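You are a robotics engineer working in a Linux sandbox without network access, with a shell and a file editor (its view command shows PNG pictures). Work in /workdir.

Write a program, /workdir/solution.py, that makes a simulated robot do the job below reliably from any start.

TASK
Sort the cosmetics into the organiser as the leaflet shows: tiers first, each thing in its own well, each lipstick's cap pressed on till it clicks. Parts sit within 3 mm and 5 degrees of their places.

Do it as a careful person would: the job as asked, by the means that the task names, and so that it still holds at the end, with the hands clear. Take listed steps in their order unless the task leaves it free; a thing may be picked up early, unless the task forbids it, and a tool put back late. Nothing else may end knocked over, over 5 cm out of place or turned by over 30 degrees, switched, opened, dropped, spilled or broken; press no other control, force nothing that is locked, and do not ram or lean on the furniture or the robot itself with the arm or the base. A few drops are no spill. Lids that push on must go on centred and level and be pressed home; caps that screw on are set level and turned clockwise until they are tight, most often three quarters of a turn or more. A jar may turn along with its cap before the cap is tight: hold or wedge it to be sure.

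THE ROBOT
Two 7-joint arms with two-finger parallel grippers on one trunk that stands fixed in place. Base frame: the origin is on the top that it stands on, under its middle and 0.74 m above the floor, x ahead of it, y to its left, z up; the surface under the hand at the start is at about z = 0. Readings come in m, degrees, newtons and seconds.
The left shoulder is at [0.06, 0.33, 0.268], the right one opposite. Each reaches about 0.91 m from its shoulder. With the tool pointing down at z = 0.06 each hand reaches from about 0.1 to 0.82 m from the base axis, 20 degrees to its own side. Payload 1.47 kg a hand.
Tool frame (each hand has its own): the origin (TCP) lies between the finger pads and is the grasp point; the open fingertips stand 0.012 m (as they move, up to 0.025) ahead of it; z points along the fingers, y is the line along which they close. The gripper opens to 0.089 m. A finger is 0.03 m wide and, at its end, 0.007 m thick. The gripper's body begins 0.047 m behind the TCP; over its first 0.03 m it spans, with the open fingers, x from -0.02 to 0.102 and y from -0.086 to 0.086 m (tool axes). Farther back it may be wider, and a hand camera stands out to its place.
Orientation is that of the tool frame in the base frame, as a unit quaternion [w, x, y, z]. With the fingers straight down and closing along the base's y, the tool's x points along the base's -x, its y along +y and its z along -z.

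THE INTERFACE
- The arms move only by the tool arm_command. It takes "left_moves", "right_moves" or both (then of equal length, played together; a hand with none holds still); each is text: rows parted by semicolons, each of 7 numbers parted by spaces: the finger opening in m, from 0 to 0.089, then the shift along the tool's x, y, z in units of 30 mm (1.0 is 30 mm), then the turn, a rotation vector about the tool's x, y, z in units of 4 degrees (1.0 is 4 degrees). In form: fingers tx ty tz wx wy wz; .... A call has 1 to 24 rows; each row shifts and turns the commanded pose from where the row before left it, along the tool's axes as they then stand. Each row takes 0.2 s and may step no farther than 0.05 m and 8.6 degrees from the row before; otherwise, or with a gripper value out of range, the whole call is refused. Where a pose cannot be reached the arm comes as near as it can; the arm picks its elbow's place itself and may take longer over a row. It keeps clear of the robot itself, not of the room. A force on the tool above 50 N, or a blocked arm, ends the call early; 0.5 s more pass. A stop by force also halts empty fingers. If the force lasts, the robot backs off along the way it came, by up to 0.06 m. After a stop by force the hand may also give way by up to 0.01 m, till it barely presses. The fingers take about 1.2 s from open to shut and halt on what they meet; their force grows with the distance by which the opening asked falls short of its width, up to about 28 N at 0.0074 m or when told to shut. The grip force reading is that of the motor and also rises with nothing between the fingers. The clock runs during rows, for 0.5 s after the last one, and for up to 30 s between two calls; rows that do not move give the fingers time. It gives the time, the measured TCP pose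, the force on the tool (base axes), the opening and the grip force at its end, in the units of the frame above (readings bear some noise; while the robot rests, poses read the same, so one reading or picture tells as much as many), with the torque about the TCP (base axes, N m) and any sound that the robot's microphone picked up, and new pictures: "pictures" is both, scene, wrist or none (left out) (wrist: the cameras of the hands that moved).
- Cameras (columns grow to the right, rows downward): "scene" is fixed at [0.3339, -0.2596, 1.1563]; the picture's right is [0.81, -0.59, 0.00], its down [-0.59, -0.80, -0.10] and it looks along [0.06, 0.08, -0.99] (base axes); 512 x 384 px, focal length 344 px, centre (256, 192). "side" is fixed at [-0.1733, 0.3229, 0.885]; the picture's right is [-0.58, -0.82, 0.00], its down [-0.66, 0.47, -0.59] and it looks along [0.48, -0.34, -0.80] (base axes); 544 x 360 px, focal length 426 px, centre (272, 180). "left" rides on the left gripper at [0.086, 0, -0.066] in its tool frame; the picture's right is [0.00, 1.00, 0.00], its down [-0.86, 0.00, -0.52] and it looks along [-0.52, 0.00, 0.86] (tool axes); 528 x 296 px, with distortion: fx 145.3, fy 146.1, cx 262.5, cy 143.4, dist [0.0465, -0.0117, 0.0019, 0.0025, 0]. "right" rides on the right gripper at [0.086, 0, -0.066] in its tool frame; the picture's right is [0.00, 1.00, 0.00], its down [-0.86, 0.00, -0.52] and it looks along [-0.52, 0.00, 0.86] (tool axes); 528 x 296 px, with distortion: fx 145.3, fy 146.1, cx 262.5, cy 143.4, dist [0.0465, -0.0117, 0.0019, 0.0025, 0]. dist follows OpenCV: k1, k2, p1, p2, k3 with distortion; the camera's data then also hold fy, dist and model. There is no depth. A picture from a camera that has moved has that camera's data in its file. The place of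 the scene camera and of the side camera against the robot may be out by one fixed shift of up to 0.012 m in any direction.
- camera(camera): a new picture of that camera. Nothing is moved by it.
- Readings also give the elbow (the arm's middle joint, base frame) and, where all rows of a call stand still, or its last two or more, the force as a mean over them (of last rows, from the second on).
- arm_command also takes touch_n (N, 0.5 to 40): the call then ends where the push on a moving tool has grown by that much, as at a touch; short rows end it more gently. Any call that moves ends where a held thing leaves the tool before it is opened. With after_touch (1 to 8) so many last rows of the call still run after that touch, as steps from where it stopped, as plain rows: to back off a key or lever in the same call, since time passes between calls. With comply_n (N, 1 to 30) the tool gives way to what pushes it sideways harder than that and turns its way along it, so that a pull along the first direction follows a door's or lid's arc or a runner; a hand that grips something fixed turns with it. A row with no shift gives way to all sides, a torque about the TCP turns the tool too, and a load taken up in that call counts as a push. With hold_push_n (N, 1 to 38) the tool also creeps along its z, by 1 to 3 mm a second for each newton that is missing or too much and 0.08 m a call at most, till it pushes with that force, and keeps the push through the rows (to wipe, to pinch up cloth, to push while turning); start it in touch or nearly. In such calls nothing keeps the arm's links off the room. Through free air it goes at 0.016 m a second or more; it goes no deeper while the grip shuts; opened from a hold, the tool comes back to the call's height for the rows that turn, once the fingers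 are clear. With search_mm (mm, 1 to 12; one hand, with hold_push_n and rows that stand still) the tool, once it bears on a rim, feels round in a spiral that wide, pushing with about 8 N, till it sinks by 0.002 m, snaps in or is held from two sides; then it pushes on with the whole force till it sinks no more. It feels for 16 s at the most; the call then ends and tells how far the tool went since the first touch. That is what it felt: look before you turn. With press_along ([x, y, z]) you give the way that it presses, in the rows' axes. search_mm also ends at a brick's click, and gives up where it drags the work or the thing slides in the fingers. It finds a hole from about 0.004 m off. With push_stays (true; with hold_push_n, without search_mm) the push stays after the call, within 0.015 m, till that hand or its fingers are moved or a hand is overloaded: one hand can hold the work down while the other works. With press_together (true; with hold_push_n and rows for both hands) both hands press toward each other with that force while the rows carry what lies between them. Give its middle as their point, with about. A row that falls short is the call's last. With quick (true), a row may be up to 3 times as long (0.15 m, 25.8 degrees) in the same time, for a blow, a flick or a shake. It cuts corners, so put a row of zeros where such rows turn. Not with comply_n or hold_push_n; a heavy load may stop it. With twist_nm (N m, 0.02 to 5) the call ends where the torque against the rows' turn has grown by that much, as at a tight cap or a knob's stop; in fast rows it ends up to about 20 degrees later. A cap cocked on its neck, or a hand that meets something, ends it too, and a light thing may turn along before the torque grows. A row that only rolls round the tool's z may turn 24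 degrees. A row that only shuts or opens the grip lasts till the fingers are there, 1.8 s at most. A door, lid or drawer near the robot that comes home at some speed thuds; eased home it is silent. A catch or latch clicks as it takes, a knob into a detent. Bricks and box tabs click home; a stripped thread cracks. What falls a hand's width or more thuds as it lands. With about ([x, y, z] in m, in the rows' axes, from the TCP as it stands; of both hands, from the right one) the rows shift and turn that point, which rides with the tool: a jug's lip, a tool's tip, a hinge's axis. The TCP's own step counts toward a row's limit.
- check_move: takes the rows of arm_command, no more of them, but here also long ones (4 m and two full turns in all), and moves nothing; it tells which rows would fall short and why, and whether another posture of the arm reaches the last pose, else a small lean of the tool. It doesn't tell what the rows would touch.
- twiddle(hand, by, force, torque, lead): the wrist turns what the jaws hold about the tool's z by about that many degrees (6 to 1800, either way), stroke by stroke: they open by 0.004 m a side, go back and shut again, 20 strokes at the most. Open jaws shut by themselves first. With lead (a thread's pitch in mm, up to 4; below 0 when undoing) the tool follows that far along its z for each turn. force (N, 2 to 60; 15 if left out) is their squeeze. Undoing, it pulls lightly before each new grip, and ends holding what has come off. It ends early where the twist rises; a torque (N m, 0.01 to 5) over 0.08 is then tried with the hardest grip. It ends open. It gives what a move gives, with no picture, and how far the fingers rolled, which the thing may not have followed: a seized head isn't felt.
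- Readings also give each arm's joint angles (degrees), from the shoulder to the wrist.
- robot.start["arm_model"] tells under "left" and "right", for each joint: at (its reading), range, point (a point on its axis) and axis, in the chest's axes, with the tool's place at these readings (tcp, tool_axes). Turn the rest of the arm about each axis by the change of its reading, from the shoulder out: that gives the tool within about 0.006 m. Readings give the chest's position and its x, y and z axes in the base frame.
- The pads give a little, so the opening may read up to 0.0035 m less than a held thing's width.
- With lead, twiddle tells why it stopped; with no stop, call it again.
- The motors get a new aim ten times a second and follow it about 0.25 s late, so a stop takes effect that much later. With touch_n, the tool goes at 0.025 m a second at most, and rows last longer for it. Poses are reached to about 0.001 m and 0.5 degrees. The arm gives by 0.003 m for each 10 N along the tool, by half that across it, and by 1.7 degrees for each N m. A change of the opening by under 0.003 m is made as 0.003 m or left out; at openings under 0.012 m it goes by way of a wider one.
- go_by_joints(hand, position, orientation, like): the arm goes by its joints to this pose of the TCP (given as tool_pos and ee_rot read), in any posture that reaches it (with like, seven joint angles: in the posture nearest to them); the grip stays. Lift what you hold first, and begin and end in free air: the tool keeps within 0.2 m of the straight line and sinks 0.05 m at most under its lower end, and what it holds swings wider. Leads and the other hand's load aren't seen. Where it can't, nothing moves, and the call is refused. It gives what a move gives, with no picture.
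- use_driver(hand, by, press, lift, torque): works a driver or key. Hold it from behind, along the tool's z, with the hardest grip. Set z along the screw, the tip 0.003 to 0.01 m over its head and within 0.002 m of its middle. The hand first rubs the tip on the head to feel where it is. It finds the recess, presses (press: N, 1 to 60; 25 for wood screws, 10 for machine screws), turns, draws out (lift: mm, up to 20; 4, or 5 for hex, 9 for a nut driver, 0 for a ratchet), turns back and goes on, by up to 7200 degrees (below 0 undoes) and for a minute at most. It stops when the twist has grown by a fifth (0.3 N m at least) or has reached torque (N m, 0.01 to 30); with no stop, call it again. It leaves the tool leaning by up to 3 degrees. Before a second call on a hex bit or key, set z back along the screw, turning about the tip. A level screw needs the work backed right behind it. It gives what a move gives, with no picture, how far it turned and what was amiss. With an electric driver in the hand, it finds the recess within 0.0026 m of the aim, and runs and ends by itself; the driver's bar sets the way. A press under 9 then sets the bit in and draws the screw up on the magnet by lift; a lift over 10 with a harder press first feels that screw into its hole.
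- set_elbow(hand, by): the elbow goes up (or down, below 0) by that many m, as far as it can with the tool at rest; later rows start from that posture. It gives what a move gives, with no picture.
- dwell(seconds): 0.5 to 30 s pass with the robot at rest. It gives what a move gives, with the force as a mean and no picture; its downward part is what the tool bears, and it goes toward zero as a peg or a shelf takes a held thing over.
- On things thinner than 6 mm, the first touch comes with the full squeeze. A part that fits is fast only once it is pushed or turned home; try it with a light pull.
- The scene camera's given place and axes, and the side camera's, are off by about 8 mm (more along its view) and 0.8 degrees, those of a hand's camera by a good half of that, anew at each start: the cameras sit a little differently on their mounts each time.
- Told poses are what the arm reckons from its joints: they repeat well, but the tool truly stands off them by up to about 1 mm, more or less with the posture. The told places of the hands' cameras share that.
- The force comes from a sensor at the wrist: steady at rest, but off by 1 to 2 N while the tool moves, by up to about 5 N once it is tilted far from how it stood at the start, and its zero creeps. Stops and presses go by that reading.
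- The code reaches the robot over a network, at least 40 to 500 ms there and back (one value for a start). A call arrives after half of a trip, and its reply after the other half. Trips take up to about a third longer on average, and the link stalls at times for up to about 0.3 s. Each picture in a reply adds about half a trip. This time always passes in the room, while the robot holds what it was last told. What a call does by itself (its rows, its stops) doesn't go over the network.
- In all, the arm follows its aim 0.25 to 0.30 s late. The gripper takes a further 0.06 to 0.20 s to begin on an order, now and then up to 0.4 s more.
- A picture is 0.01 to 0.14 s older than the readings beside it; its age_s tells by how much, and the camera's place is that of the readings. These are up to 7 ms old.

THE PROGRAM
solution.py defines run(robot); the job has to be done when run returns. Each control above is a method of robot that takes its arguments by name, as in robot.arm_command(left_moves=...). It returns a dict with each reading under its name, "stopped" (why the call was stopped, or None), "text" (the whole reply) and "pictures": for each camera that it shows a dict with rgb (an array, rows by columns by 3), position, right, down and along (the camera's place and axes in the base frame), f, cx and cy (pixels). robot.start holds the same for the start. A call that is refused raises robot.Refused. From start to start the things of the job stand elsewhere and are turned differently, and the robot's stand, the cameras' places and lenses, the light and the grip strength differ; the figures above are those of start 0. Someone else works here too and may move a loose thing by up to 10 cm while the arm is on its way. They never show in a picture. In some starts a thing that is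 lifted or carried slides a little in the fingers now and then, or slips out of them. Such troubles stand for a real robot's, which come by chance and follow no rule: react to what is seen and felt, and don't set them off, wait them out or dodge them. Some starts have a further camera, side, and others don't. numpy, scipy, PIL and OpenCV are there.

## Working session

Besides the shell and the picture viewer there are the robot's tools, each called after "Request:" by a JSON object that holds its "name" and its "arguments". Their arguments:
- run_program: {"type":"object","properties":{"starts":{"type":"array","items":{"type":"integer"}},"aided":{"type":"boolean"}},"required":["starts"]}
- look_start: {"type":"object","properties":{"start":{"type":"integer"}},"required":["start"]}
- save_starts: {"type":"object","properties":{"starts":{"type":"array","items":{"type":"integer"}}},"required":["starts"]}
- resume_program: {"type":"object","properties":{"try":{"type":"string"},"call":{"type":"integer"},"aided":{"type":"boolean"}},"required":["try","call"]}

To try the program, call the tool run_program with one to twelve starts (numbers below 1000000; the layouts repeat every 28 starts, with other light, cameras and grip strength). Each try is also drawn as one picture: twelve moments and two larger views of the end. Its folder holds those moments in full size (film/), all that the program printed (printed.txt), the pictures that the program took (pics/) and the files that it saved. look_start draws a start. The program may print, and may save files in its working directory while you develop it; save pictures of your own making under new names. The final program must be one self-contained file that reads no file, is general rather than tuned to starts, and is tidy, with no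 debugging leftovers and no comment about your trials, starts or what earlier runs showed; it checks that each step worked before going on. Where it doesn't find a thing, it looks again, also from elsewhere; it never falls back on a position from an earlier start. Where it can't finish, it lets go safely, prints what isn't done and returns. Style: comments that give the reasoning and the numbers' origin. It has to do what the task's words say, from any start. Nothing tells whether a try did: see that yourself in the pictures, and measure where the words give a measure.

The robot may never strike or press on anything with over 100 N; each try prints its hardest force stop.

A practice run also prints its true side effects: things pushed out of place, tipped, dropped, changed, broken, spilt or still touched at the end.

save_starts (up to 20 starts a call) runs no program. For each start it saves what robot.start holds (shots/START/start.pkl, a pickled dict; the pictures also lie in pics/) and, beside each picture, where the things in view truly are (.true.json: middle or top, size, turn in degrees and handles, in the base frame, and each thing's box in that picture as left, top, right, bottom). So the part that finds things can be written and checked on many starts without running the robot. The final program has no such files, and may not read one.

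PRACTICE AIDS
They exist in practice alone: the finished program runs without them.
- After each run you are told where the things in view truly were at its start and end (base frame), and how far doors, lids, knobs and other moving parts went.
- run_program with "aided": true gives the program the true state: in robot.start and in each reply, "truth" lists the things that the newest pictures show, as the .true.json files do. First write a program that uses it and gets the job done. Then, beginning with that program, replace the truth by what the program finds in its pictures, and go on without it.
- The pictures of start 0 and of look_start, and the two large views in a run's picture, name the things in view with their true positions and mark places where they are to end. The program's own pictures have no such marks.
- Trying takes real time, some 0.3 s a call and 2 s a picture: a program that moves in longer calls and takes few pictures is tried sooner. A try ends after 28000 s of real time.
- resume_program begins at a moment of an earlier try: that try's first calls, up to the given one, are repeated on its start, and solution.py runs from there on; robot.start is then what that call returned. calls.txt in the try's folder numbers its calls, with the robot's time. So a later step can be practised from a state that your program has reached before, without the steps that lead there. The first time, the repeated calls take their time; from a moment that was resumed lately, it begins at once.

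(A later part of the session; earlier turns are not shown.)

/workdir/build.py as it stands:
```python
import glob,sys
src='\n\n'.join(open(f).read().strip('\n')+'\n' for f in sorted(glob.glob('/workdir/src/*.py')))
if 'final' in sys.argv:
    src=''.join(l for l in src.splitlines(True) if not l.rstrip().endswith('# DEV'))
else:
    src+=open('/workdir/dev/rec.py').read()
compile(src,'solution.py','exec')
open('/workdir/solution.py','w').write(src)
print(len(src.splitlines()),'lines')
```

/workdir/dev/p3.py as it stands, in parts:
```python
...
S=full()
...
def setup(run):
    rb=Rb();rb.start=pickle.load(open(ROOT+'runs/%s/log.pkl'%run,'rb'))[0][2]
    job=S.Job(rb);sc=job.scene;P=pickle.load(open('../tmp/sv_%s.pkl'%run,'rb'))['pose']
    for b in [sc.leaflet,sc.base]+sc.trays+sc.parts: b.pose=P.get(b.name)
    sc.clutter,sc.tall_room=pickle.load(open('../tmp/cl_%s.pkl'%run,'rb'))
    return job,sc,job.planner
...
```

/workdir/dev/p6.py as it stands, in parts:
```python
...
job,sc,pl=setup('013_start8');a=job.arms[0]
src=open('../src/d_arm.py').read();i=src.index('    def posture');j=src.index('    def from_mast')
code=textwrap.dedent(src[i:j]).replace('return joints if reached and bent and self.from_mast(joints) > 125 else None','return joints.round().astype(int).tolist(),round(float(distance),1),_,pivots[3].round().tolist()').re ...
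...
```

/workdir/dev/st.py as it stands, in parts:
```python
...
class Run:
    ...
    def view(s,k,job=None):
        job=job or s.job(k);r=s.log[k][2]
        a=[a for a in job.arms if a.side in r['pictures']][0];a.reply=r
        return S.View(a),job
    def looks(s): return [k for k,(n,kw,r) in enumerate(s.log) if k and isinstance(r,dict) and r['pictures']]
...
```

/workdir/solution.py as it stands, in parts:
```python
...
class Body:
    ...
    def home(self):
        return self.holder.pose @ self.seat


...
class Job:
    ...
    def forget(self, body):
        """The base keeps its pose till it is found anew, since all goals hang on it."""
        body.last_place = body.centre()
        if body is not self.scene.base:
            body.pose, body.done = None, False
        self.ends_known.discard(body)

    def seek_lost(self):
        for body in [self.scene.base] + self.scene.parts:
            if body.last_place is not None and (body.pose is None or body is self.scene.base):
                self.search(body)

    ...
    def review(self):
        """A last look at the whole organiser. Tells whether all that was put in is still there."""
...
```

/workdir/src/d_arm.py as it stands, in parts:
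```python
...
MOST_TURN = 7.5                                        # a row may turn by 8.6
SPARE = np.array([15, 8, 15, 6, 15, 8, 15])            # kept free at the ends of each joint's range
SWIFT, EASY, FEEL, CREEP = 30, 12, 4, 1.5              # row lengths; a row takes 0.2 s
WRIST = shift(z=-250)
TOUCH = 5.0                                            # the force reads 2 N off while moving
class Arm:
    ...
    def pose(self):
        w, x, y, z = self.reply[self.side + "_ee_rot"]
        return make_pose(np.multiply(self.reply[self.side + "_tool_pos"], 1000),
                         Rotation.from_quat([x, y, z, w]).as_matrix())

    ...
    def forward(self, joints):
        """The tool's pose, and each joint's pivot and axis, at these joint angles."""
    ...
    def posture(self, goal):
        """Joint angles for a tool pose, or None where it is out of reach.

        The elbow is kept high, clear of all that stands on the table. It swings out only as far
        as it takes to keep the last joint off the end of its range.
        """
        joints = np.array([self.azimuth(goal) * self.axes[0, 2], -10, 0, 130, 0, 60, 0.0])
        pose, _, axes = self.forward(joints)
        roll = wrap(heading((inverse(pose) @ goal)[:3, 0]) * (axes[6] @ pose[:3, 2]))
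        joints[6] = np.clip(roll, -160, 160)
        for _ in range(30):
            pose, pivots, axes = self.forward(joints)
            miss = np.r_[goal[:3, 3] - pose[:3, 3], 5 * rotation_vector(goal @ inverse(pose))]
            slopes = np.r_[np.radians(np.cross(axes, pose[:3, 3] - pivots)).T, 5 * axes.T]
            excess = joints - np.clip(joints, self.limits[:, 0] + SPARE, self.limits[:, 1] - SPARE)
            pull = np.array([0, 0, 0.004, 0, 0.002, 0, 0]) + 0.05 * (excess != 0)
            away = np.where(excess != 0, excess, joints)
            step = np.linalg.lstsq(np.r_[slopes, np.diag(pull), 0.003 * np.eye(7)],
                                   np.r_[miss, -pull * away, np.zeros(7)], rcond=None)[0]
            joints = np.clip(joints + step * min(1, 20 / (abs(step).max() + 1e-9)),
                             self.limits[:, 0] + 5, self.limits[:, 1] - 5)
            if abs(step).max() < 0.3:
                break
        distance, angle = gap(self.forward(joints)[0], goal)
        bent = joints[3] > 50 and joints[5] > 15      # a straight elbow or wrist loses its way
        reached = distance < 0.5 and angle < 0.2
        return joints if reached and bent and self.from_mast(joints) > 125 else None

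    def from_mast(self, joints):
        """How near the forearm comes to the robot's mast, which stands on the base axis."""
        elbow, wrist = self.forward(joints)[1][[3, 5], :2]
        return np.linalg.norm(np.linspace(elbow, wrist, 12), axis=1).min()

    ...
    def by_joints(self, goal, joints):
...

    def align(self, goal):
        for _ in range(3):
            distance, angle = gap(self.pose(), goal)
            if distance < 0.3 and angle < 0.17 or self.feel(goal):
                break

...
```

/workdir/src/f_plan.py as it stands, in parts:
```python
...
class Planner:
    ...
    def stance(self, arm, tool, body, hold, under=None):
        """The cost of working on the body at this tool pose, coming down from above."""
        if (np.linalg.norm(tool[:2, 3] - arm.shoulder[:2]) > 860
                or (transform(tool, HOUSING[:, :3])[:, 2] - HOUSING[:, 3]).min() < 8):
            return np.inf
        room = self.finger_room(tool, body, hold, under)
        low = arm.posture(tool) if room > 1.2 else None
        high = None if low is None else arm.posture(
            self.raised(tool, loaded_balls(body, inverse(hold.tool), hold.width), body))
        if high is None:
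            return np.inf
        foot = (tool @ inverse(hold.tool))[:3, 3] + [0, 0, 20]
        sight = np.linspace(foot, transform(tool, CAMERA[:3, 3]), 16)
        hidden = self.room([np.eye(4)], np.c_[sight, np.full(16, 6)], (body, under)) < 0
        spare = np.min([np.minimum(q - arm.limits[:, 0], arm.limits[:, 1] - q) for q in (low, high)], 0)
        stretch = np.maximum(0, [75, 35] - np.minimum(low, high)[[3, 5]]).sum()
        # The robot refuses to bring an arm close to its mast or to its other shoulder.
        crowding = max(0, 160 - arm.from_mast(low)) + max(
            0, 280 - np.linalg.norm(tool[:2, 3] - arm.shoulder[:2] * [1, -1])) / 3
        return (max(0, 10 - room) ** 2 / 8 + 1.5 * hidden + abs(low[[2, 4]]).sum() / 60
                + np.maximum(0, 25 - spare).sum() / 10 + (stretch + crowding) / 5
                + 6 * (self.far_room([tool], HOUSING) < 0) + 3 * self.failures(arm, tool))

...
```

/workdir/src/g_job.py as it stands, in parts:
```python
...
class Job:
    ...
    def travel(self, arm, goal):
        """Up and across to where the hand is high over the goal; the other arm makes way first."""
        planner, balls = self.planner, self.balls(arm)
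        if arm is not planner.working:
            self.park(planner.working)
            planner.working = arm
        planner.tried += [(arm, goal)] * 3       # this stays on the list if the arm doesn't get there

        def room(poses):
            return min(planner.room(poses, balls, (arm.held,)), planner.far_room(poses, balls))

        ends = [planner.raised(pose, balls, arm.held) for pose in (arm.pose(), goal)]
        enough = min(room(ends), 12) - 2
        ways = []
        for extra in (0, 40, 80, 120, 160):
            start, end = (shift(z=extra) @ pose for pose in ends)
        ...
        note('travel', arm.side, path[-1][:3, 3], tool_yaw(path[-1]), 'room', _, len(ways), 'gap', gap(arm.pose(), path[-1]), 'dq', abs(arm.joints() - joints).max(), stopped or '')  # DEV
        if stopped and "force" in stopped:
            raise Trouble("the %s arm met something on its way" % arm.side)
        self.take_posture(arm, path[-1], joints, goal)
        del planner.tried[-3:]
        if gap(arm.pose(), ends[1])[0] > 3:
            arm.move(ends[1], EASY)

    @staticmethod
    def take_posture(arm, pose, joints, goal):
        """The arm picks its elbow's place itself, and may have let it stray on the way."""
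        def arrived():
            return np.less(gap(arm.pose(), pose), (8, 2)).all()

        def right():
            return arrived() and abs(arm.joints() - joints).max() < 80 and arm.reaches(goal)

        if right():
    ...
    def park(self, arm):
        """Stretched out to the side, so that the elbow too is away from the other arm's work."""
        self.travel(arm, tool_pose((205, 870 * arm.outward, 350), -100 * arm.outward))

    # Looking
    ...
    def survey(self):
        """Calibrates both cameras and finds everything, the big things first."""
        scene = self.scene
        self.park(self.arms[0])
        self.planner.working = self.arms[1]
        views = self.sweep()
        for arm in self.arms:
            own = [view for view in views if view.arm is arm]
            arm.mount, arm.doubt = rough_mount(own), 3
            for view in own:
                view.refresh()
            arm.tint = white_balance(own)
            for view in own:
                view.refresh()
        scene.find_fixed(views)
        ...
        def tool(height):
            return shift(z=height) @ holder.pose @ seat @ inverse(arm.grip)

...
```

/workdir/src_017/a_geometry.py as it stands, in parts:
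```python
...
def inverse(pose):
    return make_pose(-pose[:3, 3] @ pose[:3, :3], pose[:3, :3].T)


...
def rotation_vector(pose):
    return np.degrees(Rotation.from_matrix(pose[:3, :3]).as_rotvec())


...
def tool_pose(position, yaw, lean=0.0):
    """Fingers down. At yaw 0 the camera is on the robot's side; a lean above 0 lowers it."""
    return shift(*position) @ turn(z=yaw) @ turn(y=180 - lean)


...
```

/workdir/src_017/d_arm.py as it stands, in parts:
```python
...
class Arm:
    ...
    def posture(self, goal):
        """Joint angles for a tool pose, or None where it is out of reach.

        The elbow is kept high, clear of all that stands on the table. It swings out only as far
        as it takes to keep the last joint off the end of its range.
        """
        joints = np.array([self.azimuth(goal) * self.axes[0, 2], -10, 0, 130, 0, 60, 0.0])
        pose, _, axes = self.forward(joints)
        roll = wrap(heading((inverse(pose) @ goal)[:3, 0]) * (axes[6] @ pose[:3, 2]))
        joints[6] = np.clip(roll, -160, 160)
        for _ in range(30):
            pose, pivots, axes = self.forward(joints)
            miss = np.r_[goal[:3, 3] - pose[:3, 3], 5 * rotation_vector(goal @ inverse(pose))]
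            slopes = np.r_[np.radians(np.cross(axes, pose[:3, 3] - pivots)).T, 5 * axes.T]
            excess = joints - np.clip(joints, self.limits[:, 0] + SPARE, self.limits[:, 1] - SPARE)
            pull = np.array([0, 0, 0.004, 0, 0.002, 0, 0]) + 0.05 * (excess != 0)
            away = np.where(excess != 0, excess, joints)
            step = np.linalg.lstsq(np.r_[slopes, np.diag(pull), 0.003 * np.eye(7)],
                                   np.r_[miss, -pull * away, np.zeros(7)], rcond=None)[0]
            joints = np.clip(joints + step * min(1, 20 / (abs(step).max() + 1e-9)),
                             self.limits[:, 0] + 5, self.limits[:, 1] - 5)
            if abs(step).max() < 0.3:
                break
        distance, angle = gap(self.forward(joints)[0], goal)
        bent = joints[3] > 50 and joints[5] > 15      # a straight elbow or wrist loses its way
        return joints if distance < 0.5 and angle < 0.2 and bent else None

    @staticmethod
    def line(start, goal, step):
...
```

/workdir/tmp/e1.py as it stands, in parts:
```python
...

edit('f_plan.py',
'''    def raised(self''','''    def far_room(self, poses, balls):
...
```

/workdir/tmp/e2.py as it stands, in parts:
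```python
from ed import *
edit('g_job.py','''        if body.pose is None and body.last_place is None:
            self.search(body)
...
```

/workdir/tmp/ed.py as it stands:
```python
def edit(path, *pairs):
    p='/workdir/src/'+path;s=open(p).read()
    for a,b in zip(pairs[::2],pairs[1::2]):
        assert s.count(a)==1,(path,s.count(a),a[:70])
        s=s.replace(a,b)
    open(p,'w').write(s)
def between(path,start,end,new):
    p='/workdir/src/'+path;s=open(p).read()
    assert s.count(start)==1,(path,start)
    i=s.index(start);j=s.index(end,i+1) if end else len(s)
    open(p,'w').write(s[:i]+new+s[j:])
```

View /workdir/tmp/a.png

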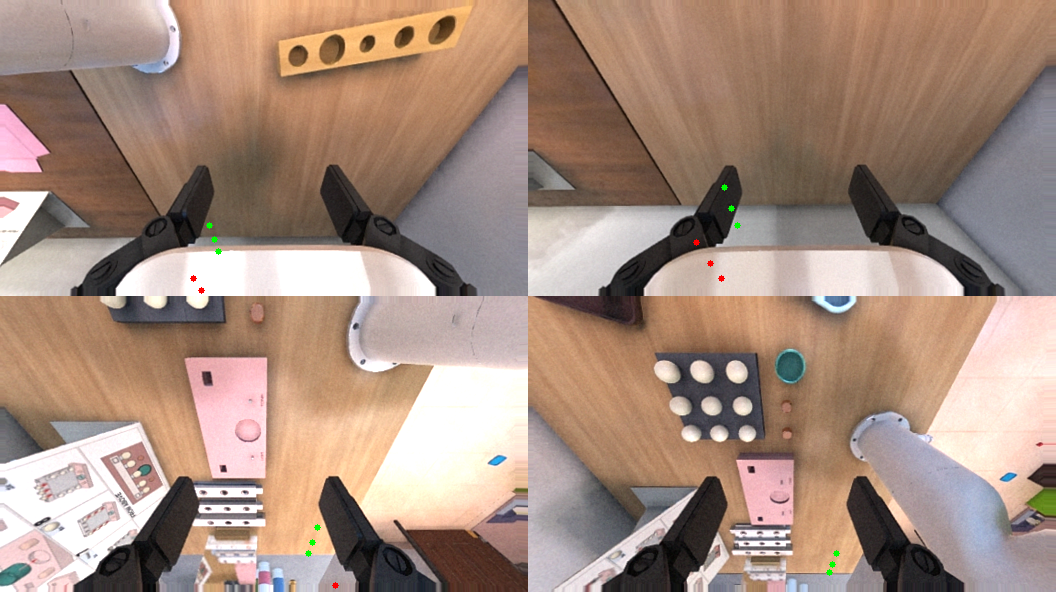

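```bash
cd /workdir/dev; cat > p7.py <<'E'
from p3 import *
from scipy.optimize import least_squares
job,sc,pl=setup('013_start8')
for a in job.arms:
  for P in ((100,760,350),):
    G=S.tool_pose((P[0],P[1]*a.outward,P[2]),-100*a.outward)
    for j1 in (-125,-140,-155):
        f=lambda q:(lambda T:np.r_[T[:3,3]-G[:3,3],5*S.rotation_vector(G@S.inverse(T))])(a.forward(np.r_[j1,q])[0])
        q=np.r_[j1,least_squares(f,[40,80,100,-40,100,15]).x];print(a.side,q.round(),a.forward(q)[1][3].round(),a.posture(G).round())
E
python3 p7.py
```

```text
right [-125.  -11.   36.  107.    7.   83.  -10.] [  94. -335.  564.] [-85.  -9.   0. 107.  -0.  82.  -5.]
right [-140.  -14.   48.  106.   11.   83.  -14.] [ 115. -335.  561.] [-85.  -9.   0. 107.  -0.  82.  -5.]
right [-155.  -20.   59.  106.   17.   85.  -20.] [ 148. -339.  552.] [-85.  -9.   0. 107.  -0.  82.  -5.]
left [-125.  -11.   36.  107.    7.   83.  -10.] [ 94. 335. 564.] [-85.  -9.   0. 107.  -0.  82.  -5.]
left [-140.  -14.   48.  106.   11.   83.  -14.] [115. 335. 561.] [-85.  -9.   0. 107.  -0.  82.  -5.]
left [-155.  -20.   59.  106.   17.   85.  -20.] [148. 339. 552.] [-85.  -9.   0. 107.  -0.  82.  -5.]
```

```bash
cd /workdir/dev; cat > p7.py <<'E'
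from p3 import *
from scipy.optimize import least_squares
job,sc,pl=setup('013_start8')
a=job.arms[0]
for P,yaw in (((100,780,350),100),((220,780,350),100),((220,780,250),100)):
    G=S.tool_pose((P[0],P[1]*a.outward,P[2]),yaw)
    for j2 in (30,45,60):
        f=lambda q:(lambda T:np.r_[T[:3,3]-G[:3,3],5*S.rotation_vector(G@S.inverse(T))])(a.forward(np.r_[q[0],j2,q[1:]])[0])
        r=least_squares(f,[-140,80,90,-40,100,15]);q=np.r_[r.x[0],j2,r.x[1:]];print(P,q.round(),a.forward(q)[1][3].round(),round(r.cost,2))
E
python3 p7.py
```

```text
(100, 780, 350) [-174.   30.  109.  101.  -28.   90.   18.] [ -66. -394.  530.] 0.0
(100, 780, 350) [-164.   45.  112.   99.  -41.   98.   28.] [-112. -430.  489.] 0.0
(100, 780, 350) [-155.   60.  119.   98.  -54.  110.   37.] [-138. -475.  436.] 0.0
(220, 780, 350) [-149.   30.  100.   95.  -29.   90.   32.] [ -33. -445.  527.] 0.0
(220, 780, 350) [-143.   45.  107.   94.  -43.   99.   42.] [ -66. -489.  486.] 0.0
(220, 780, 350) [-135.   60.  116.   92.  -57.  111.   50.] [ -78. -535.  434.] 0.0
(220, 780, 250) [-152.   30.   95.  111.  -31.   75.   33.] [ -41. -444.  524.] 0.0
(220, 780, 250) [-148.   45.  100.  109.  -45.   83.   43.] [ -83. -480.  482.] 0.0
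(220, 780, 250) [-143.   60.  106.  108.  -57.   95.   50.] [-107. -518.  427.] 0.0
```

```bash
cd /workdir/tmp; cat > e4.py <<'E'
from ed import *
between('d_arm.py','        reached = distance','    @staticmethod\n    def line','''        return joints if distance < 0.5 and angle < 0.2 and bent else None

''')
edit('d_arm.py','SPARE = np.array([15, 8, 15, 6, 15, 8, 15])','SPARE = np.array([15, 8, 15, 4, 15, 8, 15])',
'self.limits[:, 0] + 5, self.limits[:, 1] - 5)','self.limits[:, 0] + 3, self.limits[:, 1] - 3)',
'''WRIST = shift''','''PARKED = np.array([-145, 45, 107, 95, -43, 99, 40.0])  # the upper arm leans back and outward
WRIST = shift''',
'''    def align(self''','''    def change_posture(self, joints):
        """Swings the elbow, the tool at rest. That only makes room, so a refusal is let pass."""
        try:
            if joints is not None:
                self.by_joints(self.pose(), joints)
        except Trouble as trouble:
            print(trouble)

    def align(self''')
edit('f_plan.py','''        # The robot refuses to bring an arm close to its mast or to its other shoulder.
        crowding = max(0, 160 - arm.from_mast(low)) + max(
            0, 280 - np.linalg.norm(tool[:2, 3] - arm.shoulder[:2] * [1, -1])) / 3
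''','''        # The robot keeps an arm about 140 from the other one's shoulder.
        crowding = max(0, 230 - np.linalg.norm(
            (tool @ WRIST)[:2, 3] - arm.shoulder[:2] * [1, -1])) / 3
''')
edit('g_job.py','''        """Stretched out to the side, so that the elbow too is away from the other arm's work."""
        self.travel(arm, tool_pose((205, 870 * arm.outward, 350), -100 * arm.outward))
''','''        """Out to the side, and with the elbow too away from the other arm's work."""
        self.travel(arm, tool_pose((200, 780 * arm.outward, 350), -100 * arm.outward))
        arm.change_posture(PARKED)
''','''            planner.working = arm
''','''            planner.working = arm
            arm.change_posture(arm.posture(arm.pose()))
''')
E
python3 e4.py; cd ../dev; R=$(ls ../tmp/sv_* | sed 's/.*sv_//;s/.pkl//'); export OMP_NUM_THREADS=1; (timeout 560 python3 p3.py $(echo "$R"|head -6) &  timeout 560 python3 p3.py $(echo "$R"|tail -5); wait)
```

```text
11 t35 up1:r3 up1:l6 glit:l12 wax:l8 pink:l10
5 t36 up1:r3 up1:r3 up1:r3
6 t31 up1:r4 up1:r4
14 t37 up1:l3 up1:l4 glit:l8 wax:l11 purp:l9
2 t34 up1:r3 wax:r9
8 t47 low :Rr13 up1:l6 up1:l6 glit:l14 wax:l9 pink:r10
21 t46 low :r9 midd:r8 up1:l5 up1:r3 wax:r12
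0 t37 up1:r3 up1:r4
1 t33 up1:r5 glit:l9 wax:r9 pink:l8
23 t47 up1:r3 up1:r3 up1:r3 wax:r9 purp:r8
4 t44 up1:r3 up1:r3 up1:r3 wax:r10
```

```bash
cd /workdir; python3 build.py; python3 -m pyflakes solution.py 2>&1 | head; grep -n "TROUBLE\|at home" runs/017_start{0,1,5}/notes.txt | grep -i "lipstick\|tier is" | cut -c1-110 | head -20; cd dev; cat > q27.py <<'E'
from st import *
import time
for run,k0,name in eval(sys.argv[1]):
    R=Run(run);job=R.job(k0);sc=job.scene;b=sc.by[name]
    if b.pose is None: b.pose=b.home()
    ks=[k for k in R.looks() if k>k0][:5];V=[R.view(k,job)[0] for k in ks]
    for a in job.arms: a.held=None
    job.look_round=lambda *a:V;job.sweep=lambda:[]
    job.forget(b);t=time.time();job.seek_lost();print(run,name,b.done,'t%.0f'%(time.time()-t))
    print(job.review())
E
```

```text
2126 lines
python3.13: No module named pyflakes
runs/017_start0/notes.txt:434:741 TROUBLE the middle tier isn't where it was
runs/017_start0/notes.txt:567:979 TROUBLE the pink lipstick isn't where it was
runs/017_start0/notes.txt:574:1007 at home? pink lipstick .73
runs/017_start0/notes.txt:603:1093 at home? pink lipstick .74
runs/017_start0/notes.txt:604:1093 TROUBLE the pink lipstick isn't to be seen
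runs/017_start0/notes.txt:631:1173 at home? pink lipstick .78
runs/017_start0/notes.txt:738:1393 TROUBLE the purple lipstick isn't where it was
runs/017_start0/notes.txt:748:1430 at home? purple lipstick .50
runs/017_start0/notes.txt:774:1515 at home? purple lipstick .70
runs/017_start0/notes.txt:775:1515 TROUBLE the purple lipstick isn't to be seen
runs/017_start1/notes.txt:393:662 TROUBLE the middle tier isn't where it was
runs/017_start1/notes.txt:530:910 TROUBLE the purple lipstick isn't where it was
runs/017_start1/notes.txt:536:937 at home? purple lipstick .41
runs/017_start1/notes.txt:561:1016 at home? purple lipstick .64
runs/017_start1/notes.txt:562:1016 TROUBLE the purple lipstick isn't to be seen
runs/017_start1/notes.txt:588:1098 at home? purple lipstick .62
runs/017_start1/notes.txt:589:1098 TROUBLE the purple lipstick isn't to be seen
runs/017_start1/notes.txt:614:1178 at home? purple lipstick .65
runs/017_start1/notes.txt:615:1178 TROUBLE the purple lipstick isn't to be seen
runs/017_start1/notes.txt:641:1260 at home? purple lipstick .63
```

```bash
cd /workdir/dev; OMP_NUM_THREADS=1 timeout 500 python3 q27.py "[('017_start1',910,'purple lipstick'),('017_start0',1393,'purple lipstick'),('017_start0',979,'pink lipstick'),('017_start0',741,'middle tier')]" 2>&1 | grep -v "stock" | cut -c1-200 | tail -30
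```

```text
0 at home? purple lipstick .59 .50
017_start1 purple lipstick True t0
0 REVIEW 5 [.97 1.07 1.13 .62 .81 1.10 .88 1.06 .73 .84 1.05 .73 .76 1.04 .66 .68 .59]
True
0 at home? purple lipstick .65 .67
0 at home? purple cap .03 .45
0 at home? purple cap .04 .67
Traceback (most recent call last):
  File "/workdir/dev/q27.py", line 9, in <module>
    job.forget(b);t=time.time();job.seek_lost();print(run,name,b.done,'t%.0f'%(time.time()-t))
                                ~~~~~~~~~~~~~^^
  File "/workdir/src/g_job.py", line 544, in seek_lost
    self.search(body)
    ~~~~~~~~~~~^^^^^^
  File "/workdir/src/g_job.py", line 213, in search
    scene.find_fixed(views)
    ~~~~~~~~~~~~~~~~^^^^^^^
  File "/workdir/src/e_scene.py", line 145, in find_fixed
    found = self.guesses(views, body, np.eye(4), cells, 5, 24)
  File "/workdir/src/e_scene.py", line 121, in guesses
    for pose in (candidates(views, body, rest, cells, yaws, count) if len(cells) else [])]
                 ~~~~~~~~~~^^^^^^^^^^^^^^^^^^^^^^^^^^^^^^^^^^^^^^^
  File "/workdir/src/c_vision.py", line 358, in candidates
    while len(best) < count and merits.max() > -0.5:
                                ^^^^^^^^^^
AttributeError: 'float' object has no attribute 'max'
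```

```bash
cd /workdir/tmp; cat > e5.py <<'E'
from ed import *
edit('g_job.py','''        scene = self.scene

        def near(points):''','''        scene = self.scene
        if not views:
            return

        def near(points):''')
E
python3 e5.py; cd ../dev; OMP_NUM_THREADS=1 timeout 500 python3 q27.py "[('017_start0',979,'pink lipstick'),('017_start0',741,'middle tier')]" 2>&1 | cut -c1-200 | tail -30; cd ..; python3 build.py
```

```text
0 stock wax 1.05
0 at home? pink lipstick .73 .45
017_start0 pink lipstick True t1
0 REVIEW 5 [1.01 1.05 1.11 .64 .68 1.07 .90 1.15 .80 .86 1.02 .76 .74 .72 .74]
True
0 stock foundation .08
0 at home? middle tier 1.07 1.12
0 at home? foundation -.10 3.1
0 at home? foundation -.09 2.96
the foundation isn't to be seen
017_start0 middle tier True t24
0 REVIEW 5 [1.16 1.07 .94 .66 .71 .95 .91 1.03 .74 .80 .96]
True
2128 lines
```

Request:
{"name": "run_program", "arguments": {"starts": [36,39,42,51,30,34,49,32], "aided": true}}

```text
start 36: the program ran to its end; ended at 4295 s after 2045 calls; force stops 9, the hardest at 93 N; side effects: none; picture: runs/021_start36/film.png
truly, at the start (base frame, m): low tier middle [0.27, -0.352, 0.013], turned 0.0 degrees; lipstick middle [0.229, 0.252, 0.038], turned -86.0 degrees; lipstick middle [0.165, 0.247, 0.038], turned -86.0 degrees; lipstick middle [0.175, 0.12, 0.038], turned -86.0 degrees; glitter pot middle [0.17, 0.183, 0.022], turned -86.0 degrees; hair wax pot middle [0.179, 0.056, 0.023], turned -86.0 degrees; middle tier middle [0.292, -0.434, 0.02], turned 10.0 degrees; cologne bottle middle [0.238, 0.125, 0.039], turned -86.0 degrees; primer bottle middle [0.233, 0.188, 0.045], turned -86.0 degrees; foundation bottle middle [0.366, 0.283,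 0.047], turned -91.0 degrees; cleansing milk bottle middle [0.363, 0.155, 0.046], turned -91.0 degrees; high tier middle [0.338, -0.566, 0.028], turned -155.0 degrees; hand cream tube middle [0.429, 0.218, 0.053], turned -91.0 degrees; aloe gel bottle middle [0.427, 0.154, 0.06], turned -91.0 degrees; mascara middle [0.365, 0.219, 0.052], turned -91.0 degrees; blusher brush middle [0.362, 0.091, 0.055], turned -91.0 degrees
truly, at the end (base frame, m): low tier middle [0.177, -0.16, 0.023], turned -90.0 degrees; lipstick middle [0.176, -0.111, 0.054], turned -90.0 degrees; lipstick middle [0.176, -0.16, 0.054], turned -90.0 degrees; glitter pot middle [0.176, -0.209, 0.038], turned 136.0 degrees; hair wax pot middle [0.177, -0.258, 0.039], turned -90.0 degrees; middle tier middle [0.228, -0.16, 0.03], turned -90.0 degrees; cologne bottle middle [0.227, -0.062, 0.066], turned -90.0 degrees; primer bottle middle [0.228, -0.128, 0.072], turned -90.0 degrees; foundation bottle middle [0.229, -0.193, 0.073], turned -90.0 degrees; cleansing milk bottle middle [0.229, -0.258, 0.072], turned -88.0 degrees; high tier middle [0.279, -0.16, 0.038], turned -90.0 degrees; hand cream tube middle [0.279, -0.063, 0.093], turned -79.0 degrees; aloe gel bottle middle [0.278, -0.111, 0.1], turned -90.0 degrees; mascara middle [0.279, -0.16, 0.092], turned -90.0 degrees; blusher brush middle [0.279, -0.209, 0.095], turned -91.0 degrees; kabuki brush middle [0.28, -0.259, 0.086], turned -90.0 degrees
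it found no way there; nothing moved
the left arm can't get there: it found no way there; nothing moved
the left arm can't get there: it found no way there; nothing moved
the left arm can't get there: it found no way there; nothing moved
the left arm can't get there: it found no way there; nothing moved
the left arm can't get there: it found no way there; nothing moved
the left arm can't get there: it found no way there; nothing moved
the right arm can't get there: it found no way there; nothing moved
the right arm can't get there: it found no way there; nothing moved
the right arm can't get there: it found no way there; nothing moved
the right arm can't get there: it found no way there; nothing moved
the right arm can't get there: it found no way there; nothing moved
the right arm can't get there: it found no way there; nothing moved
the right arm can't get there: it found no way there; nothing moved
the right arm can't get there: it found no way there; nothing moved
the right arm can't get there: it found no way there; nothing moved
the right arm can't get there: it found no way there; nothing moved
the right arm can't get there: it found no way there; nothing moved
the right arm can't get there: it found no way there; nothing moved
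the right arm can't get there: it found no way there; nothing moved
the right arm can't get there: it found no way there; nothing moved
the right arm can't get there: it found no way there; nothing moved
the right arm can't get there: it found no way there; nothing moved
the right arm can't get there: it found no way there; nothing moved
the right arm can't get there: it found no way there; nothing moved
the right arm can't get there: it found no way there; nothing moved
the right arm can't get there: it found no way there; nothing moved
the right arm can't get there: it found no way there; nothing moved
the right arm can't get there: it found no way there; nothing moved
the right arm can't get there: it found no way there; nothing moved
the right arm can't get there: it found no way there; nothing moved
the right arm met something on its way
the right arm met something on its way
the right arm met something on its way
the right arm met something on its way
the right arm met something on its way
the red lipstick isn't to be seen
the purple lipstick isn't to be seen
the purple lipstick isn't to be seen
the red lipstick isn't to be seen
the purple lipstick isn't to be seen
not done: red lipstick, pink lipstick, purple lipstick

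start 39: the program ran to its end; ended at 2237 s after 1010 calls; force stops 3, the hardest at 64 N; side effects: none; picture: runs/021_start39/film.png
truly, at the start (base frame, m): low tier middle [0.27, -0.302, 0.013], turned 0.0 degrees; lipstick middle [0.26, 0.321, 0.038], turned -89.0 degrees; lipstick middle [0.196, 0.32, 0.038], turned -89.0 degrees; lipstick middle [0.198, 0.192, 0.038], turned -89.0 degrees; glitter pot middle [0.197, 0.256, 0.022], turned -89.0 degrees; hair wax pot middle [0.2, 0.128, 0.023], turned -89.0 degrees; middle tier middle [0.289, -0.385, 0.02], turned 9.0 degrees; cologne bottle middle [0.262, 0.193, 0.039], turned -89.0 degrees; primer bottle middle [0.261, 0.257, 0.045], turned -89.0 degrees; foundation bottle middle [0.39, 0.296, 0.047], turned -78.0 degrees; cleansing milk bottle middle [0.417, 0.171, 0.046], turned -78.0 degrees; high tier middle [0.213, -0.521, 0.028], turned 21.0 degrees; hand cream tube middle [0.466, 0.247, 0.053], turned -78.0 degrees; aloe gel bottle middle [0.479, 0.184, 0.06], turned -78.0 degrees; mascara middle [0.403, 0.233, 0.052], turned -78.0 degrees; blusher brush middle [0.43, 0.108, 0.055], turned -78.0 degrees
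truly, at the end (base frame, m): low tier middle [0.53, 0.453, 0.013], turned -60.0 degrees; lipstick middle [0.26, 0.321, 0.038], turned -89.0 degrees; lipstick middle [0.196, 0.32, 0.038], turned -89.0 degrees; lipstick middle [0.198, 0.192, 0.038], turned -89.0 degrees; glitter pot middle [0.197, 0.256, 0.022], turned -89.0 degrees; hair wax pot middle [0.2, 0.128, 0.023], turned -89.0 degrees; middle tier middle [0.228, -0.11, 0.03], turned -90.0 degrees; cologne bottle middle [0.228, -0.012, 0.066], turned -91.0 degrees; primer bottle middle [0.228, -0.077, 0.072], turned -90.0 degrees; foundation bottle middle [0.441, 0.421, 0.043], turned -28.0 degrees; cleansing milk bottle middle [0.228, -0.207, 0.072], turned -89.0 degrees; high tier middle [0.279, -0.109, 0.038], turned -90.0 degrees; hand cream tube middle [0.279, -0.012, 0.093], turned -94.0 degrees; aloe gel bottle middle [0.279, -0.06, 0.1], turned -90.0 degrees; mascara middle [0.279, -0.11, 0.092], turned -90.0 degrees; blusher brush middle [0.279, -0.158, 0.095], turned -89.0 degrees
at the low tier
the fingers can't get at the low tier
the fingers can't get at the low tier
the fingers can't get at the low tier
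the purple cap isn't where it was
the right arm can't get there: it found no way there; nothing moved
the right arm can't get there: it found no way there; nothing moved
the right arm can't get there: it found no way there; nothing moved
the left arm can't get there: it found no way there; nothing moved
the left arm can't get there: it found no way there; nothing moved
the left arm can't get there: it found no way there; nothing moved
the left arm can't get there: it found no way there; nothing moved
the left arm can't get there: it found no way there; nothing moved
the left arm can't get there: it found no way there; nothing moved
the left arm can't get there: it found no way there; nothing moved
the left arm can't get there: it found no way there; nothing moved
the left arm can't get there: it found no way there; nothing moved
the left arm can't get there: it found no way there; nothing moved
the left arm can't get there: it found no way there; nothing moved
the left arm can't get there: it found no way there; nothing moved
the left arm can't get there: it found no way there; nothing moved
the left arm can't get there: it found no way there; nothing moved
the left arm can't get there: it found no way there; nothing moved
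the left arm can't get there: it found no way there; nothing moved
the left arm can't get there: it found no way there; nothing moved
the left arm can't get there: it found no way there; nothing moved
the left arm can't get there: it found no way there; nothing moved
the left arm can't get there: it found no way there; nothing moved
the left arm can't get there: it found no way there; nothing moved
the left arm can't get there: it found no way there; nothing moved
the left arm can't get there: it found no way there; nothing moved
the left arm can't get there: it found no way there; nothing moved
the left arm can't get there: it found no way there; nothing moved
the left arm can't get there: it found no way there; nothing moved
the left arm can't get there: it found no way there; nothing moved
the left arm can't get there: it found no way there; nothing moved
the left arm can't get there: it found no way there; nothing moved
the left arm can't get there: it found no way there; nothing moved
not done: low tier, foundation, glitter, wax, red lipstick, pink lipstick, purple lipstick, red cap, pink cap, purple cap

start 42: the program ran to its end; ended at 3388 s after 1706 calls; force stops 0; side effects: none; picture: runs/021_start42/film.png
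truly, at the start (base frame, m): low tier middle [0.27, -0.148, 0.013], turned -5.0 degrees; lipstick middle [0.317, 0.483, 0.038], turned -99.0 degrees; lipstick middle [0.253, 0.493, 0.038], turned -99.0 degrees; lipstick middle [0.234, 0.366, 0.038], turned -99.0 degrees; glitter pot middle [0.244, 0.43, 0.022], turned -99.0 degrees; hair wax pot middle [0.225, 0.303, 0.023], turned -99.0 degrees; middle tier middle [0.19, -0.222, 0.02], turned 0.0 degrees; cologne bottle middle [0.298, 0.357, 0.039], turned -99.0 degrees; primer bottle middle [0.307, 0.42, 0.045], turned -99.0 degrees; foundation bottle middle [0.428, 0.449, 0.047], turned -84.0 degrees; cleansing milk bottle middle [0.441, 0.321, 0.046], turned -84.0 degrees; high tier middle [0.407, -0.354, 0.028], turned 8.0 degrees; hand cream tube middle [0.498, 0.392, 0.053], turned -84.0 degrees; aloe gel bottle middle [0.505, 0.328, 0.06], turned -84.0 degrees; mascara middle [0.434, 0.385, 0.052], turned -84.0 degrees; blusher brush middle [0.448, 0.258, 0.055], turned -84.0 degrees
truly, at the end (base frame, m): low tier middle [0.228, 0.04, 0.023], turned -90.0 degrees; lipstick middle [0.228, 0.139, 0.054], turned -93.0 degrees; lipstick middle [0.228, 0.09, 0.054], turned -87.0 degrees; lipstick middle [0.227, 0.041, 0.054], turned 91.0 degrees; glitter pot middle [0.227, -0.008, 0.038], turned 75.0 degrees; hair wax pot middle [0.227, -0.057, 0.039], turned -88.0 degrees; middle tier middle [0.278, 0.04, 0.03], turned -90.0 degrees; cologne bottle middle [0.277, 0.138, 0.066], turned -88.0 degrees; primer bottle middle [0.277, 0.073, 0.072], turned -88.0 degrees; foundation bottle middle [0.278, 0.007, 0.073], turned -89.0 degrees; cleansing milk bottle middle [0.278, -0.058, 0.072], turned -90.0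 degrees; high tier middle [0.329, 0.04, 0.038], turned -90.0 degrees; hand cream tube middle [0.329, 0.138, 0.093], turned -91.0 degrees; aloe gel bottle middle [0.33, 0.088, 0.1], turned -92.0 degrees; mascara middle [0.329, 0.04, 0.092], turned -90.0 degrees; blusher brush middle [0.33, -0.009, 0.095], turned -88.0 degrees
the left arm can't get there: it found no way there; nothing moved
the low tier was put down where it was
the red cap has shifted
the glitter doesn't sit in its place
the red cap doesn't go into its place
the red lipstick isn't to be seen
the purple lipstick isn't to be seen
the purple lipstick isn't to be seen
the red lipstick isn't to be seen
the purple lipstick isn't to be seen
not done: red lipstick, purple lipstick

start 51: the program ran to its end; ended at 4343 s after 2149 calls; force stops 0; side effects: none; picture: runs/021_start51/film.png
truly, at the start (base frame, m): low tier middle [0.407, -0.54, 0.013], turned 1.0 degrees; lipstick middle [0.259, 0.04, 0.038], turned -115.0 degrees; lipstick middle [0.201, 0.067, 0.038], turned -115.0 degrees; lipstick middle [0.147, -0.049, 0.038], turned -115.0 degrees; glitter pot middle [0.174, 0.009, 0.022], turned -115.0 degrees; hair wax pot middle [0.12, -0.107, 0.023], turned -115.0 degrees; middle tier middle [0.355, -0.635, 0.02], turned 5.0 degrees; cologne bottle middle [0.205, -0.076, 0.039], turned -115.0 degrees; primer bottle middle [0.232, -0.018, 0.045], turned -115.0 degrees; foundation bottle middle [0.514, 0.083, 0.047], turned -106.0 degrees; cleansing milk bottle middle [0.479, -0.04, 0.046], turned -106.0 degrees; high tier middle [0.336, -0.72, 0.028], turned -2.0 degrees; hand cream tube middle [0.558, 0.004, 0.053], turned -106.0 degrees; aloe gel bottle middle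 [0.541, -0.057, 0.06], turned -106.0 degrees; mascara middle [0.497, 0.022, 0.052], turned -106.0 degrees; blusher brush middle [0.462, -0.101, 0.055], turned -106.0 degrees
truly, at the end (base frame, m): low tier middle [0.277, -0.359, 0.023], turned -90.0 degrees; lipstick middle [0.277, -0.262, 0.054], turned -90.0 degrees; lipstick middle [0.277, -0.311, 0.054], turned -90.0 degrees; lipstick middle [0.277, -0.359, 0.054], turned -90.0 degrees; glitter pot middle [0.276, -0.409, 0.038], turned -90.0 degrees; hair wax pot middle [0.276, -0.457, 0.039], turned -82.0 degrees; middle tier middle [0.328, -0.359, 0.03], turned -90.0 degrees; cologne bottle middle [0.328, -0.261, 0.066], turned -91.0 degrees; primer bottle middle [0.328, -0.326, 0.072], turned -94.0 degrees; foundation bottle middle [0.328, -0.392, 0.073], turned -90.0 degrees; cleansing milk bottle middle [0.327, -0.457, 0.072], turned -90.0 degrees; high tier middle [0.379, -0.36, 0.038], turned -90.0 degrees; hand cream tube middle [0.38, -0.262, 0.093], turned -90.0 degrees; aloe gel bottle middle [0.379, -0.31, 0.1], turned -90.0 degrees; mascara middle [0.379, -0.36, 0.092], turned -89.0 degrees; blusher brush middle [0.379, -0.408, 0.095], turned -90.0 degrees
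the middle tier has slipped out of the fingers
the red cap has slipped out of the fingers
the pink cap isn't to be seen
the pink cap isn't to be seen
the pink cap isn't to be seen
the pink cap isn't to be seen
the pink cap isn't to be seen
the red lipstick isn't to be seen
the purple lipstick isn't to be seen
the red lipstick isn't to be seen
the purple lipstick isn't to be seen
the red lipstick isn't to be seen
the purple lipstick isn't to be seen
not done: red lipstick, pink lipstick, purple lipstick

start 30: the program ran to its end; ended at 5901 s after 2783 calls; force stops 0; side effects: none; picture: runs/021_start30/film.png
truly, at the start (base frame, m): low tier middle [0.367, -0.459, 0.013], turned -5.0 degrees; lipstick middle [0.22, 0.172, 0.038], turned -66.0 degrees; lipstick middle [0.162, 0.146, 0.038], turned -66.0 degrees; lipstick middle [0.215, 0.029, 0.038], turned -66.0 degrees; glitter pot middle [0.189, 0.087, 0.022], turned -66.0 degrees; hair wax pot middle [0.242, -0.029, 0.023], turned -66.0 degrees; middle tier middle [0.374, -0.577, 0.02], turned 13.0 degrees; cologne bottle middle [0.273, 0.056, 0.039], turned -66.0 degrees; primer bottle middle [0.247, 0.114, 0.045], turned -66.0 degrees; foundation bottle middle [0.489, 0.142, 0.047], turned -70.0 degrees; cleansing milk bottle middle [0.532, 0.022, 0.046], turned -70.0 degrees; high tier middle [0.286, -0.729, 0.028], turned -17.0 degrees; hand cream tube middle [0.571, 0.104, 0.053], turned -70.0 degrees; aloe gel bottle middle [0.593, 0.044, 0.06], turned -70.0 degrees; mascara middle [0.511, 0.082, 0.052], turned -70.0 degrees; blusher brush middle [0.554, -0.038, 0.055], turned -70.0 degrees
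truly, at the end (base frame, m): low tier middle [0.277, -0.26, 0.023], turned -90.0 degrees; lipstick middle [0.277, -0.162, 0.054], turned -89.0 degrees; lipstick middle [0.277, -0.211, 0.054], turned -91.0 degrees; lipstick middle [0.277, -0.26, 0.054], turned 117.0 degrees; glitter pot middle [0.277, -0.308, 0.038], turned -165.0 degrees; hair wax pot middle [0.277, -0.358, 0.039], turned -90.0 degrees; middle tier middle [0.329, -0.26, 0.03], turned -90.0 degrees; cologne bottle middle [0.329, -0.162, 0.066], turned -89.0 degrees; primer bottle middle [0.329, -0.227, 0.072], turned -90.0 degrees; foundation bottle middle [0.328, -0.293, 0.073], turned -90.0 degrees; cleansing milk bottle middle [0.329, -0.358, 0.072], turned -91.0 degrees; high tier middle [0.379, -0.26, 0.038], turned -90.0 degrees; hand cream tube middle [0.379, -0.163, 0.093], turned -92.0 degrees; aloe gel bottle middle [0.379, -0.212, 0.1], turned -90.0 degrees; mascara middle [0.379, -0.26, 0.092], turned -85.0 degrees; blusher brush middle [0.379, -0.309, 0.095], turned -86.0 degrees
et there: it found no way there; nothing moved
the right arm can't get there: it found no way there; nothing moved
the right arm can't get there: it found no way there; nothing moved
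the right arm can't get there: it found no way there; nothing moved
the right arm can't get there: it found no way there; nothing moved
the right arm can't get there: it found no way there; nothing moved
the right arm can't get there: it found no way there; nothing moved
the right arm can't get there: it found no way there; nothing moved
the right arm can't get there: it found no way there; nothing moved
the right arm can't get there: it found no way there; nothing moved
the right arm can't get there: it found no way there; nothing moved
the glitter has slipped out of the fingers
the left arm can't get there: it found no way there; nothing moved
the left arm can't get there: it found no way there; nothing moved
the left arm can't get there: it found no way there; nothing moved
the left arm can't get there: it found no way there; nothing moved
the left arm can't get there: it found no way there; nothing moved
the left arm can't get there: it found no way there; nothing moved
the left arm can't get there: it found no way there; nothing moved
the left arm can't get there: it found no way there; nothing moved
the left arm can't get there: it found no way there; nothing moved
the left arm can't get there: it found no way there; nothing moved
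the left arm can't get there: it found no way there; nothing moved
the left arm can't get there: it found no way there; nothing moved
the left arm can't get there: it found no way there; nothing moved
the left arm can't get there: it found no way there; nothing moved
the left arm can't get there: it found no way there; nothing moved
the left arm can't get there: it found no way there; nothing moved
the left arm can't get there: it found no way there; nothing moved
the left arm can't get there: it found no way there; nothing moved
the left arm can't get there: it found no way there; nothing moved
the left arm can't get there: it found no way there; nothing moved
the purple lipstick has slipped out of the fingers
the red lipstick isn't to be seen
the pink lipstick isn't to be seen
the purple lipstick isn't to be seen
the pink lipstick isn't to be seen
the purple lipstick isn't to be seen
the red lipstick isn't to be seen
the pink lipstick isn't to be seen
the purple lipstick isn't to be seen
not done: red lipstick, pink lipstick, purple lipstick

start 34: the program ran to its end; ended at 4971 s after 2574 calls; force stops 0; side effects: none; picture: runs/021_start34/film.png
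truly, at the start (base frame, m): low tier middle [0.361, -0.363, 0.013], turned 7.0 degrees; lipstick middle [0.329, 0.28, 0.038], turned -88.0 degrees; lipstick middle [0.265, 0.278, 0.038], turned -88.0 degrees; lipstick middle [0.269, 0.15, 0.038], turned -88.0 degrees; glitter pot middle [0.267, 0.214, 0.022], turned -88.0 degrees; hair wax pot middle [0.272, 0.086, 0.023], turned -88.0 degrees; middle tier middle [0.246, -0.452, 0.02], turned 2.0 degrees; cologne bottle middle [0.333, 0.152, 0.039], turned -88.0 degrees; primer bottle middle [0.331, 0.216, 0.045], turned -88.0 degrees; foundation bottle middle [0.505, 0.248, 0.047], turned -76.0 degrees; cleansing milk bottle middle [0.536, 0.124, 0.046], turned -76.0 degrees; high tier middle [0.348, -0.586, 0.028], turned 154.0 degrees; hand cream tube middle [0.583, 0.201, 0.053], turned -76.0 degrees; aloe gel bottle middle [0.598, 0.139, 0.06], turned -76.0 degrees; mascara middle [0.521, 0.186, 0.052], turned -76.0 degrees; blusher brush middle [0.551, 0.061, 0.055], turned -76.0 degrees
truly, at the end (base frame, m): 
the purple cap has slipped out of the fingers
the middle tier isn't where it was
the right arm can't get there: it found no way there; nothing moved
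the right arm can't get there: it found no way there; nothing moved
the right arm can't get there: it found no way there; nothing moved
the right arm can't get there: it found no way there; nothing moved
the right arm can't get there: it found no way there; nothing moved
the right arm can't get there: it found no way there; nothing moved
the right arm can't get there: it found no way there; nothing moved
the right arm can't get there: it found no way there; nothing moved
the right arm can't get there: it found no way there; nothing moved
the glitter has slipped out of the fingers
the glitter isn't to be seen
the right arm can't get there: it found no way there; nothing moved
the right arm can't get there: it found no way there; nothing moved
the right arm can't get there: it found no way there; nothing moved
the glitter isn't to be seen
the pink cap has slipped out of the fingers
the glitter isn't to be seen
the red lipstick isn't to be seen
the pink lipstick isn't to be seen
the purple lipstick isn't to be seen
the red lipstick isn't to be seen
the pink lipstick isn't to be seen
the purple lipstick isn't to be seen
the glitter isn't to be seen
the red lipstick isn't to be seen
the pink lipstick isn't to be seen
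the purple lipstick isn't to be seen
not done: glitter, red lipstick, pink lipstick, purple lipstick

start 49: the program ran to its end; ended at 2954 s after 1306 calls; force stops 0; side effects: none; picture: runs/021_start49/film.png
truly, at the start (base frame, m): low tier middle [0.339, -0.393, 0.013], turned -4.0 degrees; lipstick middle [0.294, 0.21, 0.038], turned -92.0 degrees; lipstick middle [0.23, 0.213, 0.038], turned -92.0 degrees; lipstick middle [0.225, 0.085, 0.038], turned -92.0 degrees; glitter pot middle [0.228, 0.149, 0.022], turned -92.0 degrees; hair wax pot middle [0.223, 0.021, 0.023], turned -92.0 degrees; middle tier middle [0.193, -0.477, 0.02], turned -3.0 degrees; cologne bottle middle [0.289, 0.082, 0.039], turned -92.0 degrees; primer bottle middle [0.292, 0.146, 0.045], turned -92.0 degrees; foundation bottle middle [0.412, 0.226, 0.047], turned -90.0 degrees; cleansing milk bottle middle [0.413, 0.098, 0.046], turned -90.0 degrees; high tier middle [0.254, -0.614, 0.028], turned -171.0 degrees; hand cream tube middle [0.476, 0.162, 0.053], turned -90.0 degrees; aloe gel bottle middle [0.477, 0.098, 0.06], turned -90.0 degrees; mascara middle [0.412, 0.162, 0.052], turned -90.0 degrees; blusher brush middle [0.413, 0.034, 0.055], turned -90.0 degrees
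truly, at the end (base frame, m): low tier middle [0.227, -0.21, 0.023], turned -90.0 degrees; lipstick middle [0.226, -0.112, 0.054], turned -90.0 degrees; lipstick middle [0.226, -0.161, 0.054], turned -91.0 degrees; lipstick middle [0.227, -0.21, 0.054], turned -88.0 degrees; glitter pot middle [0.226, -0.259, 0.038], turned -90.0 degrees; hair wax pot middle [0.227, -0.308, 0.039], turned -90.0 degrees; middle tier middle [0.278, -0.21, 0.03], turned -90.0 degrees; cologne bottle middle [0.277, -0.113, 0.066], turned -90.0 degrees; primer bottle middle [0.278, -0.177, 0.072], turned -91.0 degrees; foundation bottle middle [0.277, -0.243, 0.073], turned -90.0 degrees; cleansing milk bottle middle [0.278, -0.308, 0.072], turned -91.0 degrees; high tier middle [0.329, -0.21, 0.038], turned -90.0 degrees; hand cream tube middle [0.329, -0.111, 0.093], turned -88.0 degrees; aloe gel bottle middle [0.329, -0.16, 0.1], turned -90.0 degrees; mascara middle [0.329, -0.209, 0.092], turned -90.0 degrees; blusher brush middle [0.33, -0.259, 0.095], turned -89.0 degrees
the middle tier has slipped out of the fingers
the purple lipstick isn't to be seen
the purple lipstick isn't to be seen
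not done: red lipstick, purple lipstick

start 32: the program ran to its end; ended at 4193 s after 2022 calls; force stops 0; side effects: none; picture: runs/021_start32/film.png
truly, at the start (base frame, m): low tier middle [0.413, -0.478, 0.013], turned -2.0 degrees; lipstick middle [0.271, 0.142, 0.038], turned -107.0 degrees; lipstick middle [0.21, 0.161, 0.038], turned -107.0 degrees; lipstick middle [0.173, 0.039, 0.038], turned -107.0 degrees; glitter pot middle [0.191, 0.1, 0.022], turned -107.0 degrees; hair wax pot middle [0.154, -0.023, 0.023], turned -107.0 degrees; middle tier middle [0.412, -0.569, 0.02], turned 12.0 degrees; cologne bottle middle [0.234, 0.02, 0.039], turned -107.0 degrees; primer bottle middle [0.253, 0.081, 0.045], turned -107.0 degrees; foundation bottle middle [0.459, 0.142, 0.047], turned -76.0 degrees; cleansing milk bottle middle [0.491, 0.018, 0.046], turned -76.0 degrees; high tier middle [0.328, -0.685, 0.028], turned -177.0 degrees; hand cream tube middle [0.537, 0.096, 0.053], turned -76.0 degrees; aloe gel bottle middle [0.553, 0.034, 0.06], turned -76.0 degrees; mascara middle [0.475, 0.08, 0.052], turned -76.0 degrees; blusher brush middle [0.507, -0.044, 0.055], turned -76.0 degrees
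truly, at the end (base frame, m): low tier middle [0.277, -0.26, 0.023], turned -90.0 degrees; lipstick middle [0.277, -0.162, 0.054], turned -93.0 degrees; lipstick middle [0.277, -0.211, 0.054], turned -91.0 degrees; lipstick middle [0.276, -0.26, 0.054], turned -97.0 degrees; glitter pot middle [0.277, -0.309, 0.038], turned -92.0 degrees; hair wax pot middle [0.276, -0.358, 0.039], turned -92.0 degrees; middle tier middle [0.329, -0.259, 0.03], turned -90.0 degrees; cologne bottle middle [0.329, -0.161, 0.066], turned -92.0 degrees; primer bottle middle [0.329, -0.227, 0.072], turned -91.0 degrees; foundation bottle middle [0.329, -0.292, 0.073], turned -90.0 degrees; cleansing milk bottle middle [0.329, -0.357, 0.072], turned -89.0 degrees; high tier middle [0.379, -0.26, 0.038], turned -90.0 degrees; hand cream tube middle [0.379, -0.162, 0.093], turned -90.0 degrees; aloe gel bottle middle [0.379, -0.211, 0.1], turned -91.0 degrees; mascara middle [0.379, -0.259, 0.092], turned -89.0 degrees; blusher brush middle [0.379, -0.308, 0.095], turned -89.0 degrees
the left arm can't get there: it found no way there; nothing moved
the left arm can't get there: it found no way there; nothing moved
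the pink cap isn't where it was
the red lipstick isn't to be seen
the pink lipstick isn't to be seen
the purple lipstick isn't to be seen
the pink lipstick isn't to be seen
the purple lipstick isn't to be seen
the red lipstick isn't to be seen
the pink lipstick isn't to be seen
the purple lipstick isn't to be seen
not done: red lipstick, pink lipstick, purple lipstick
```

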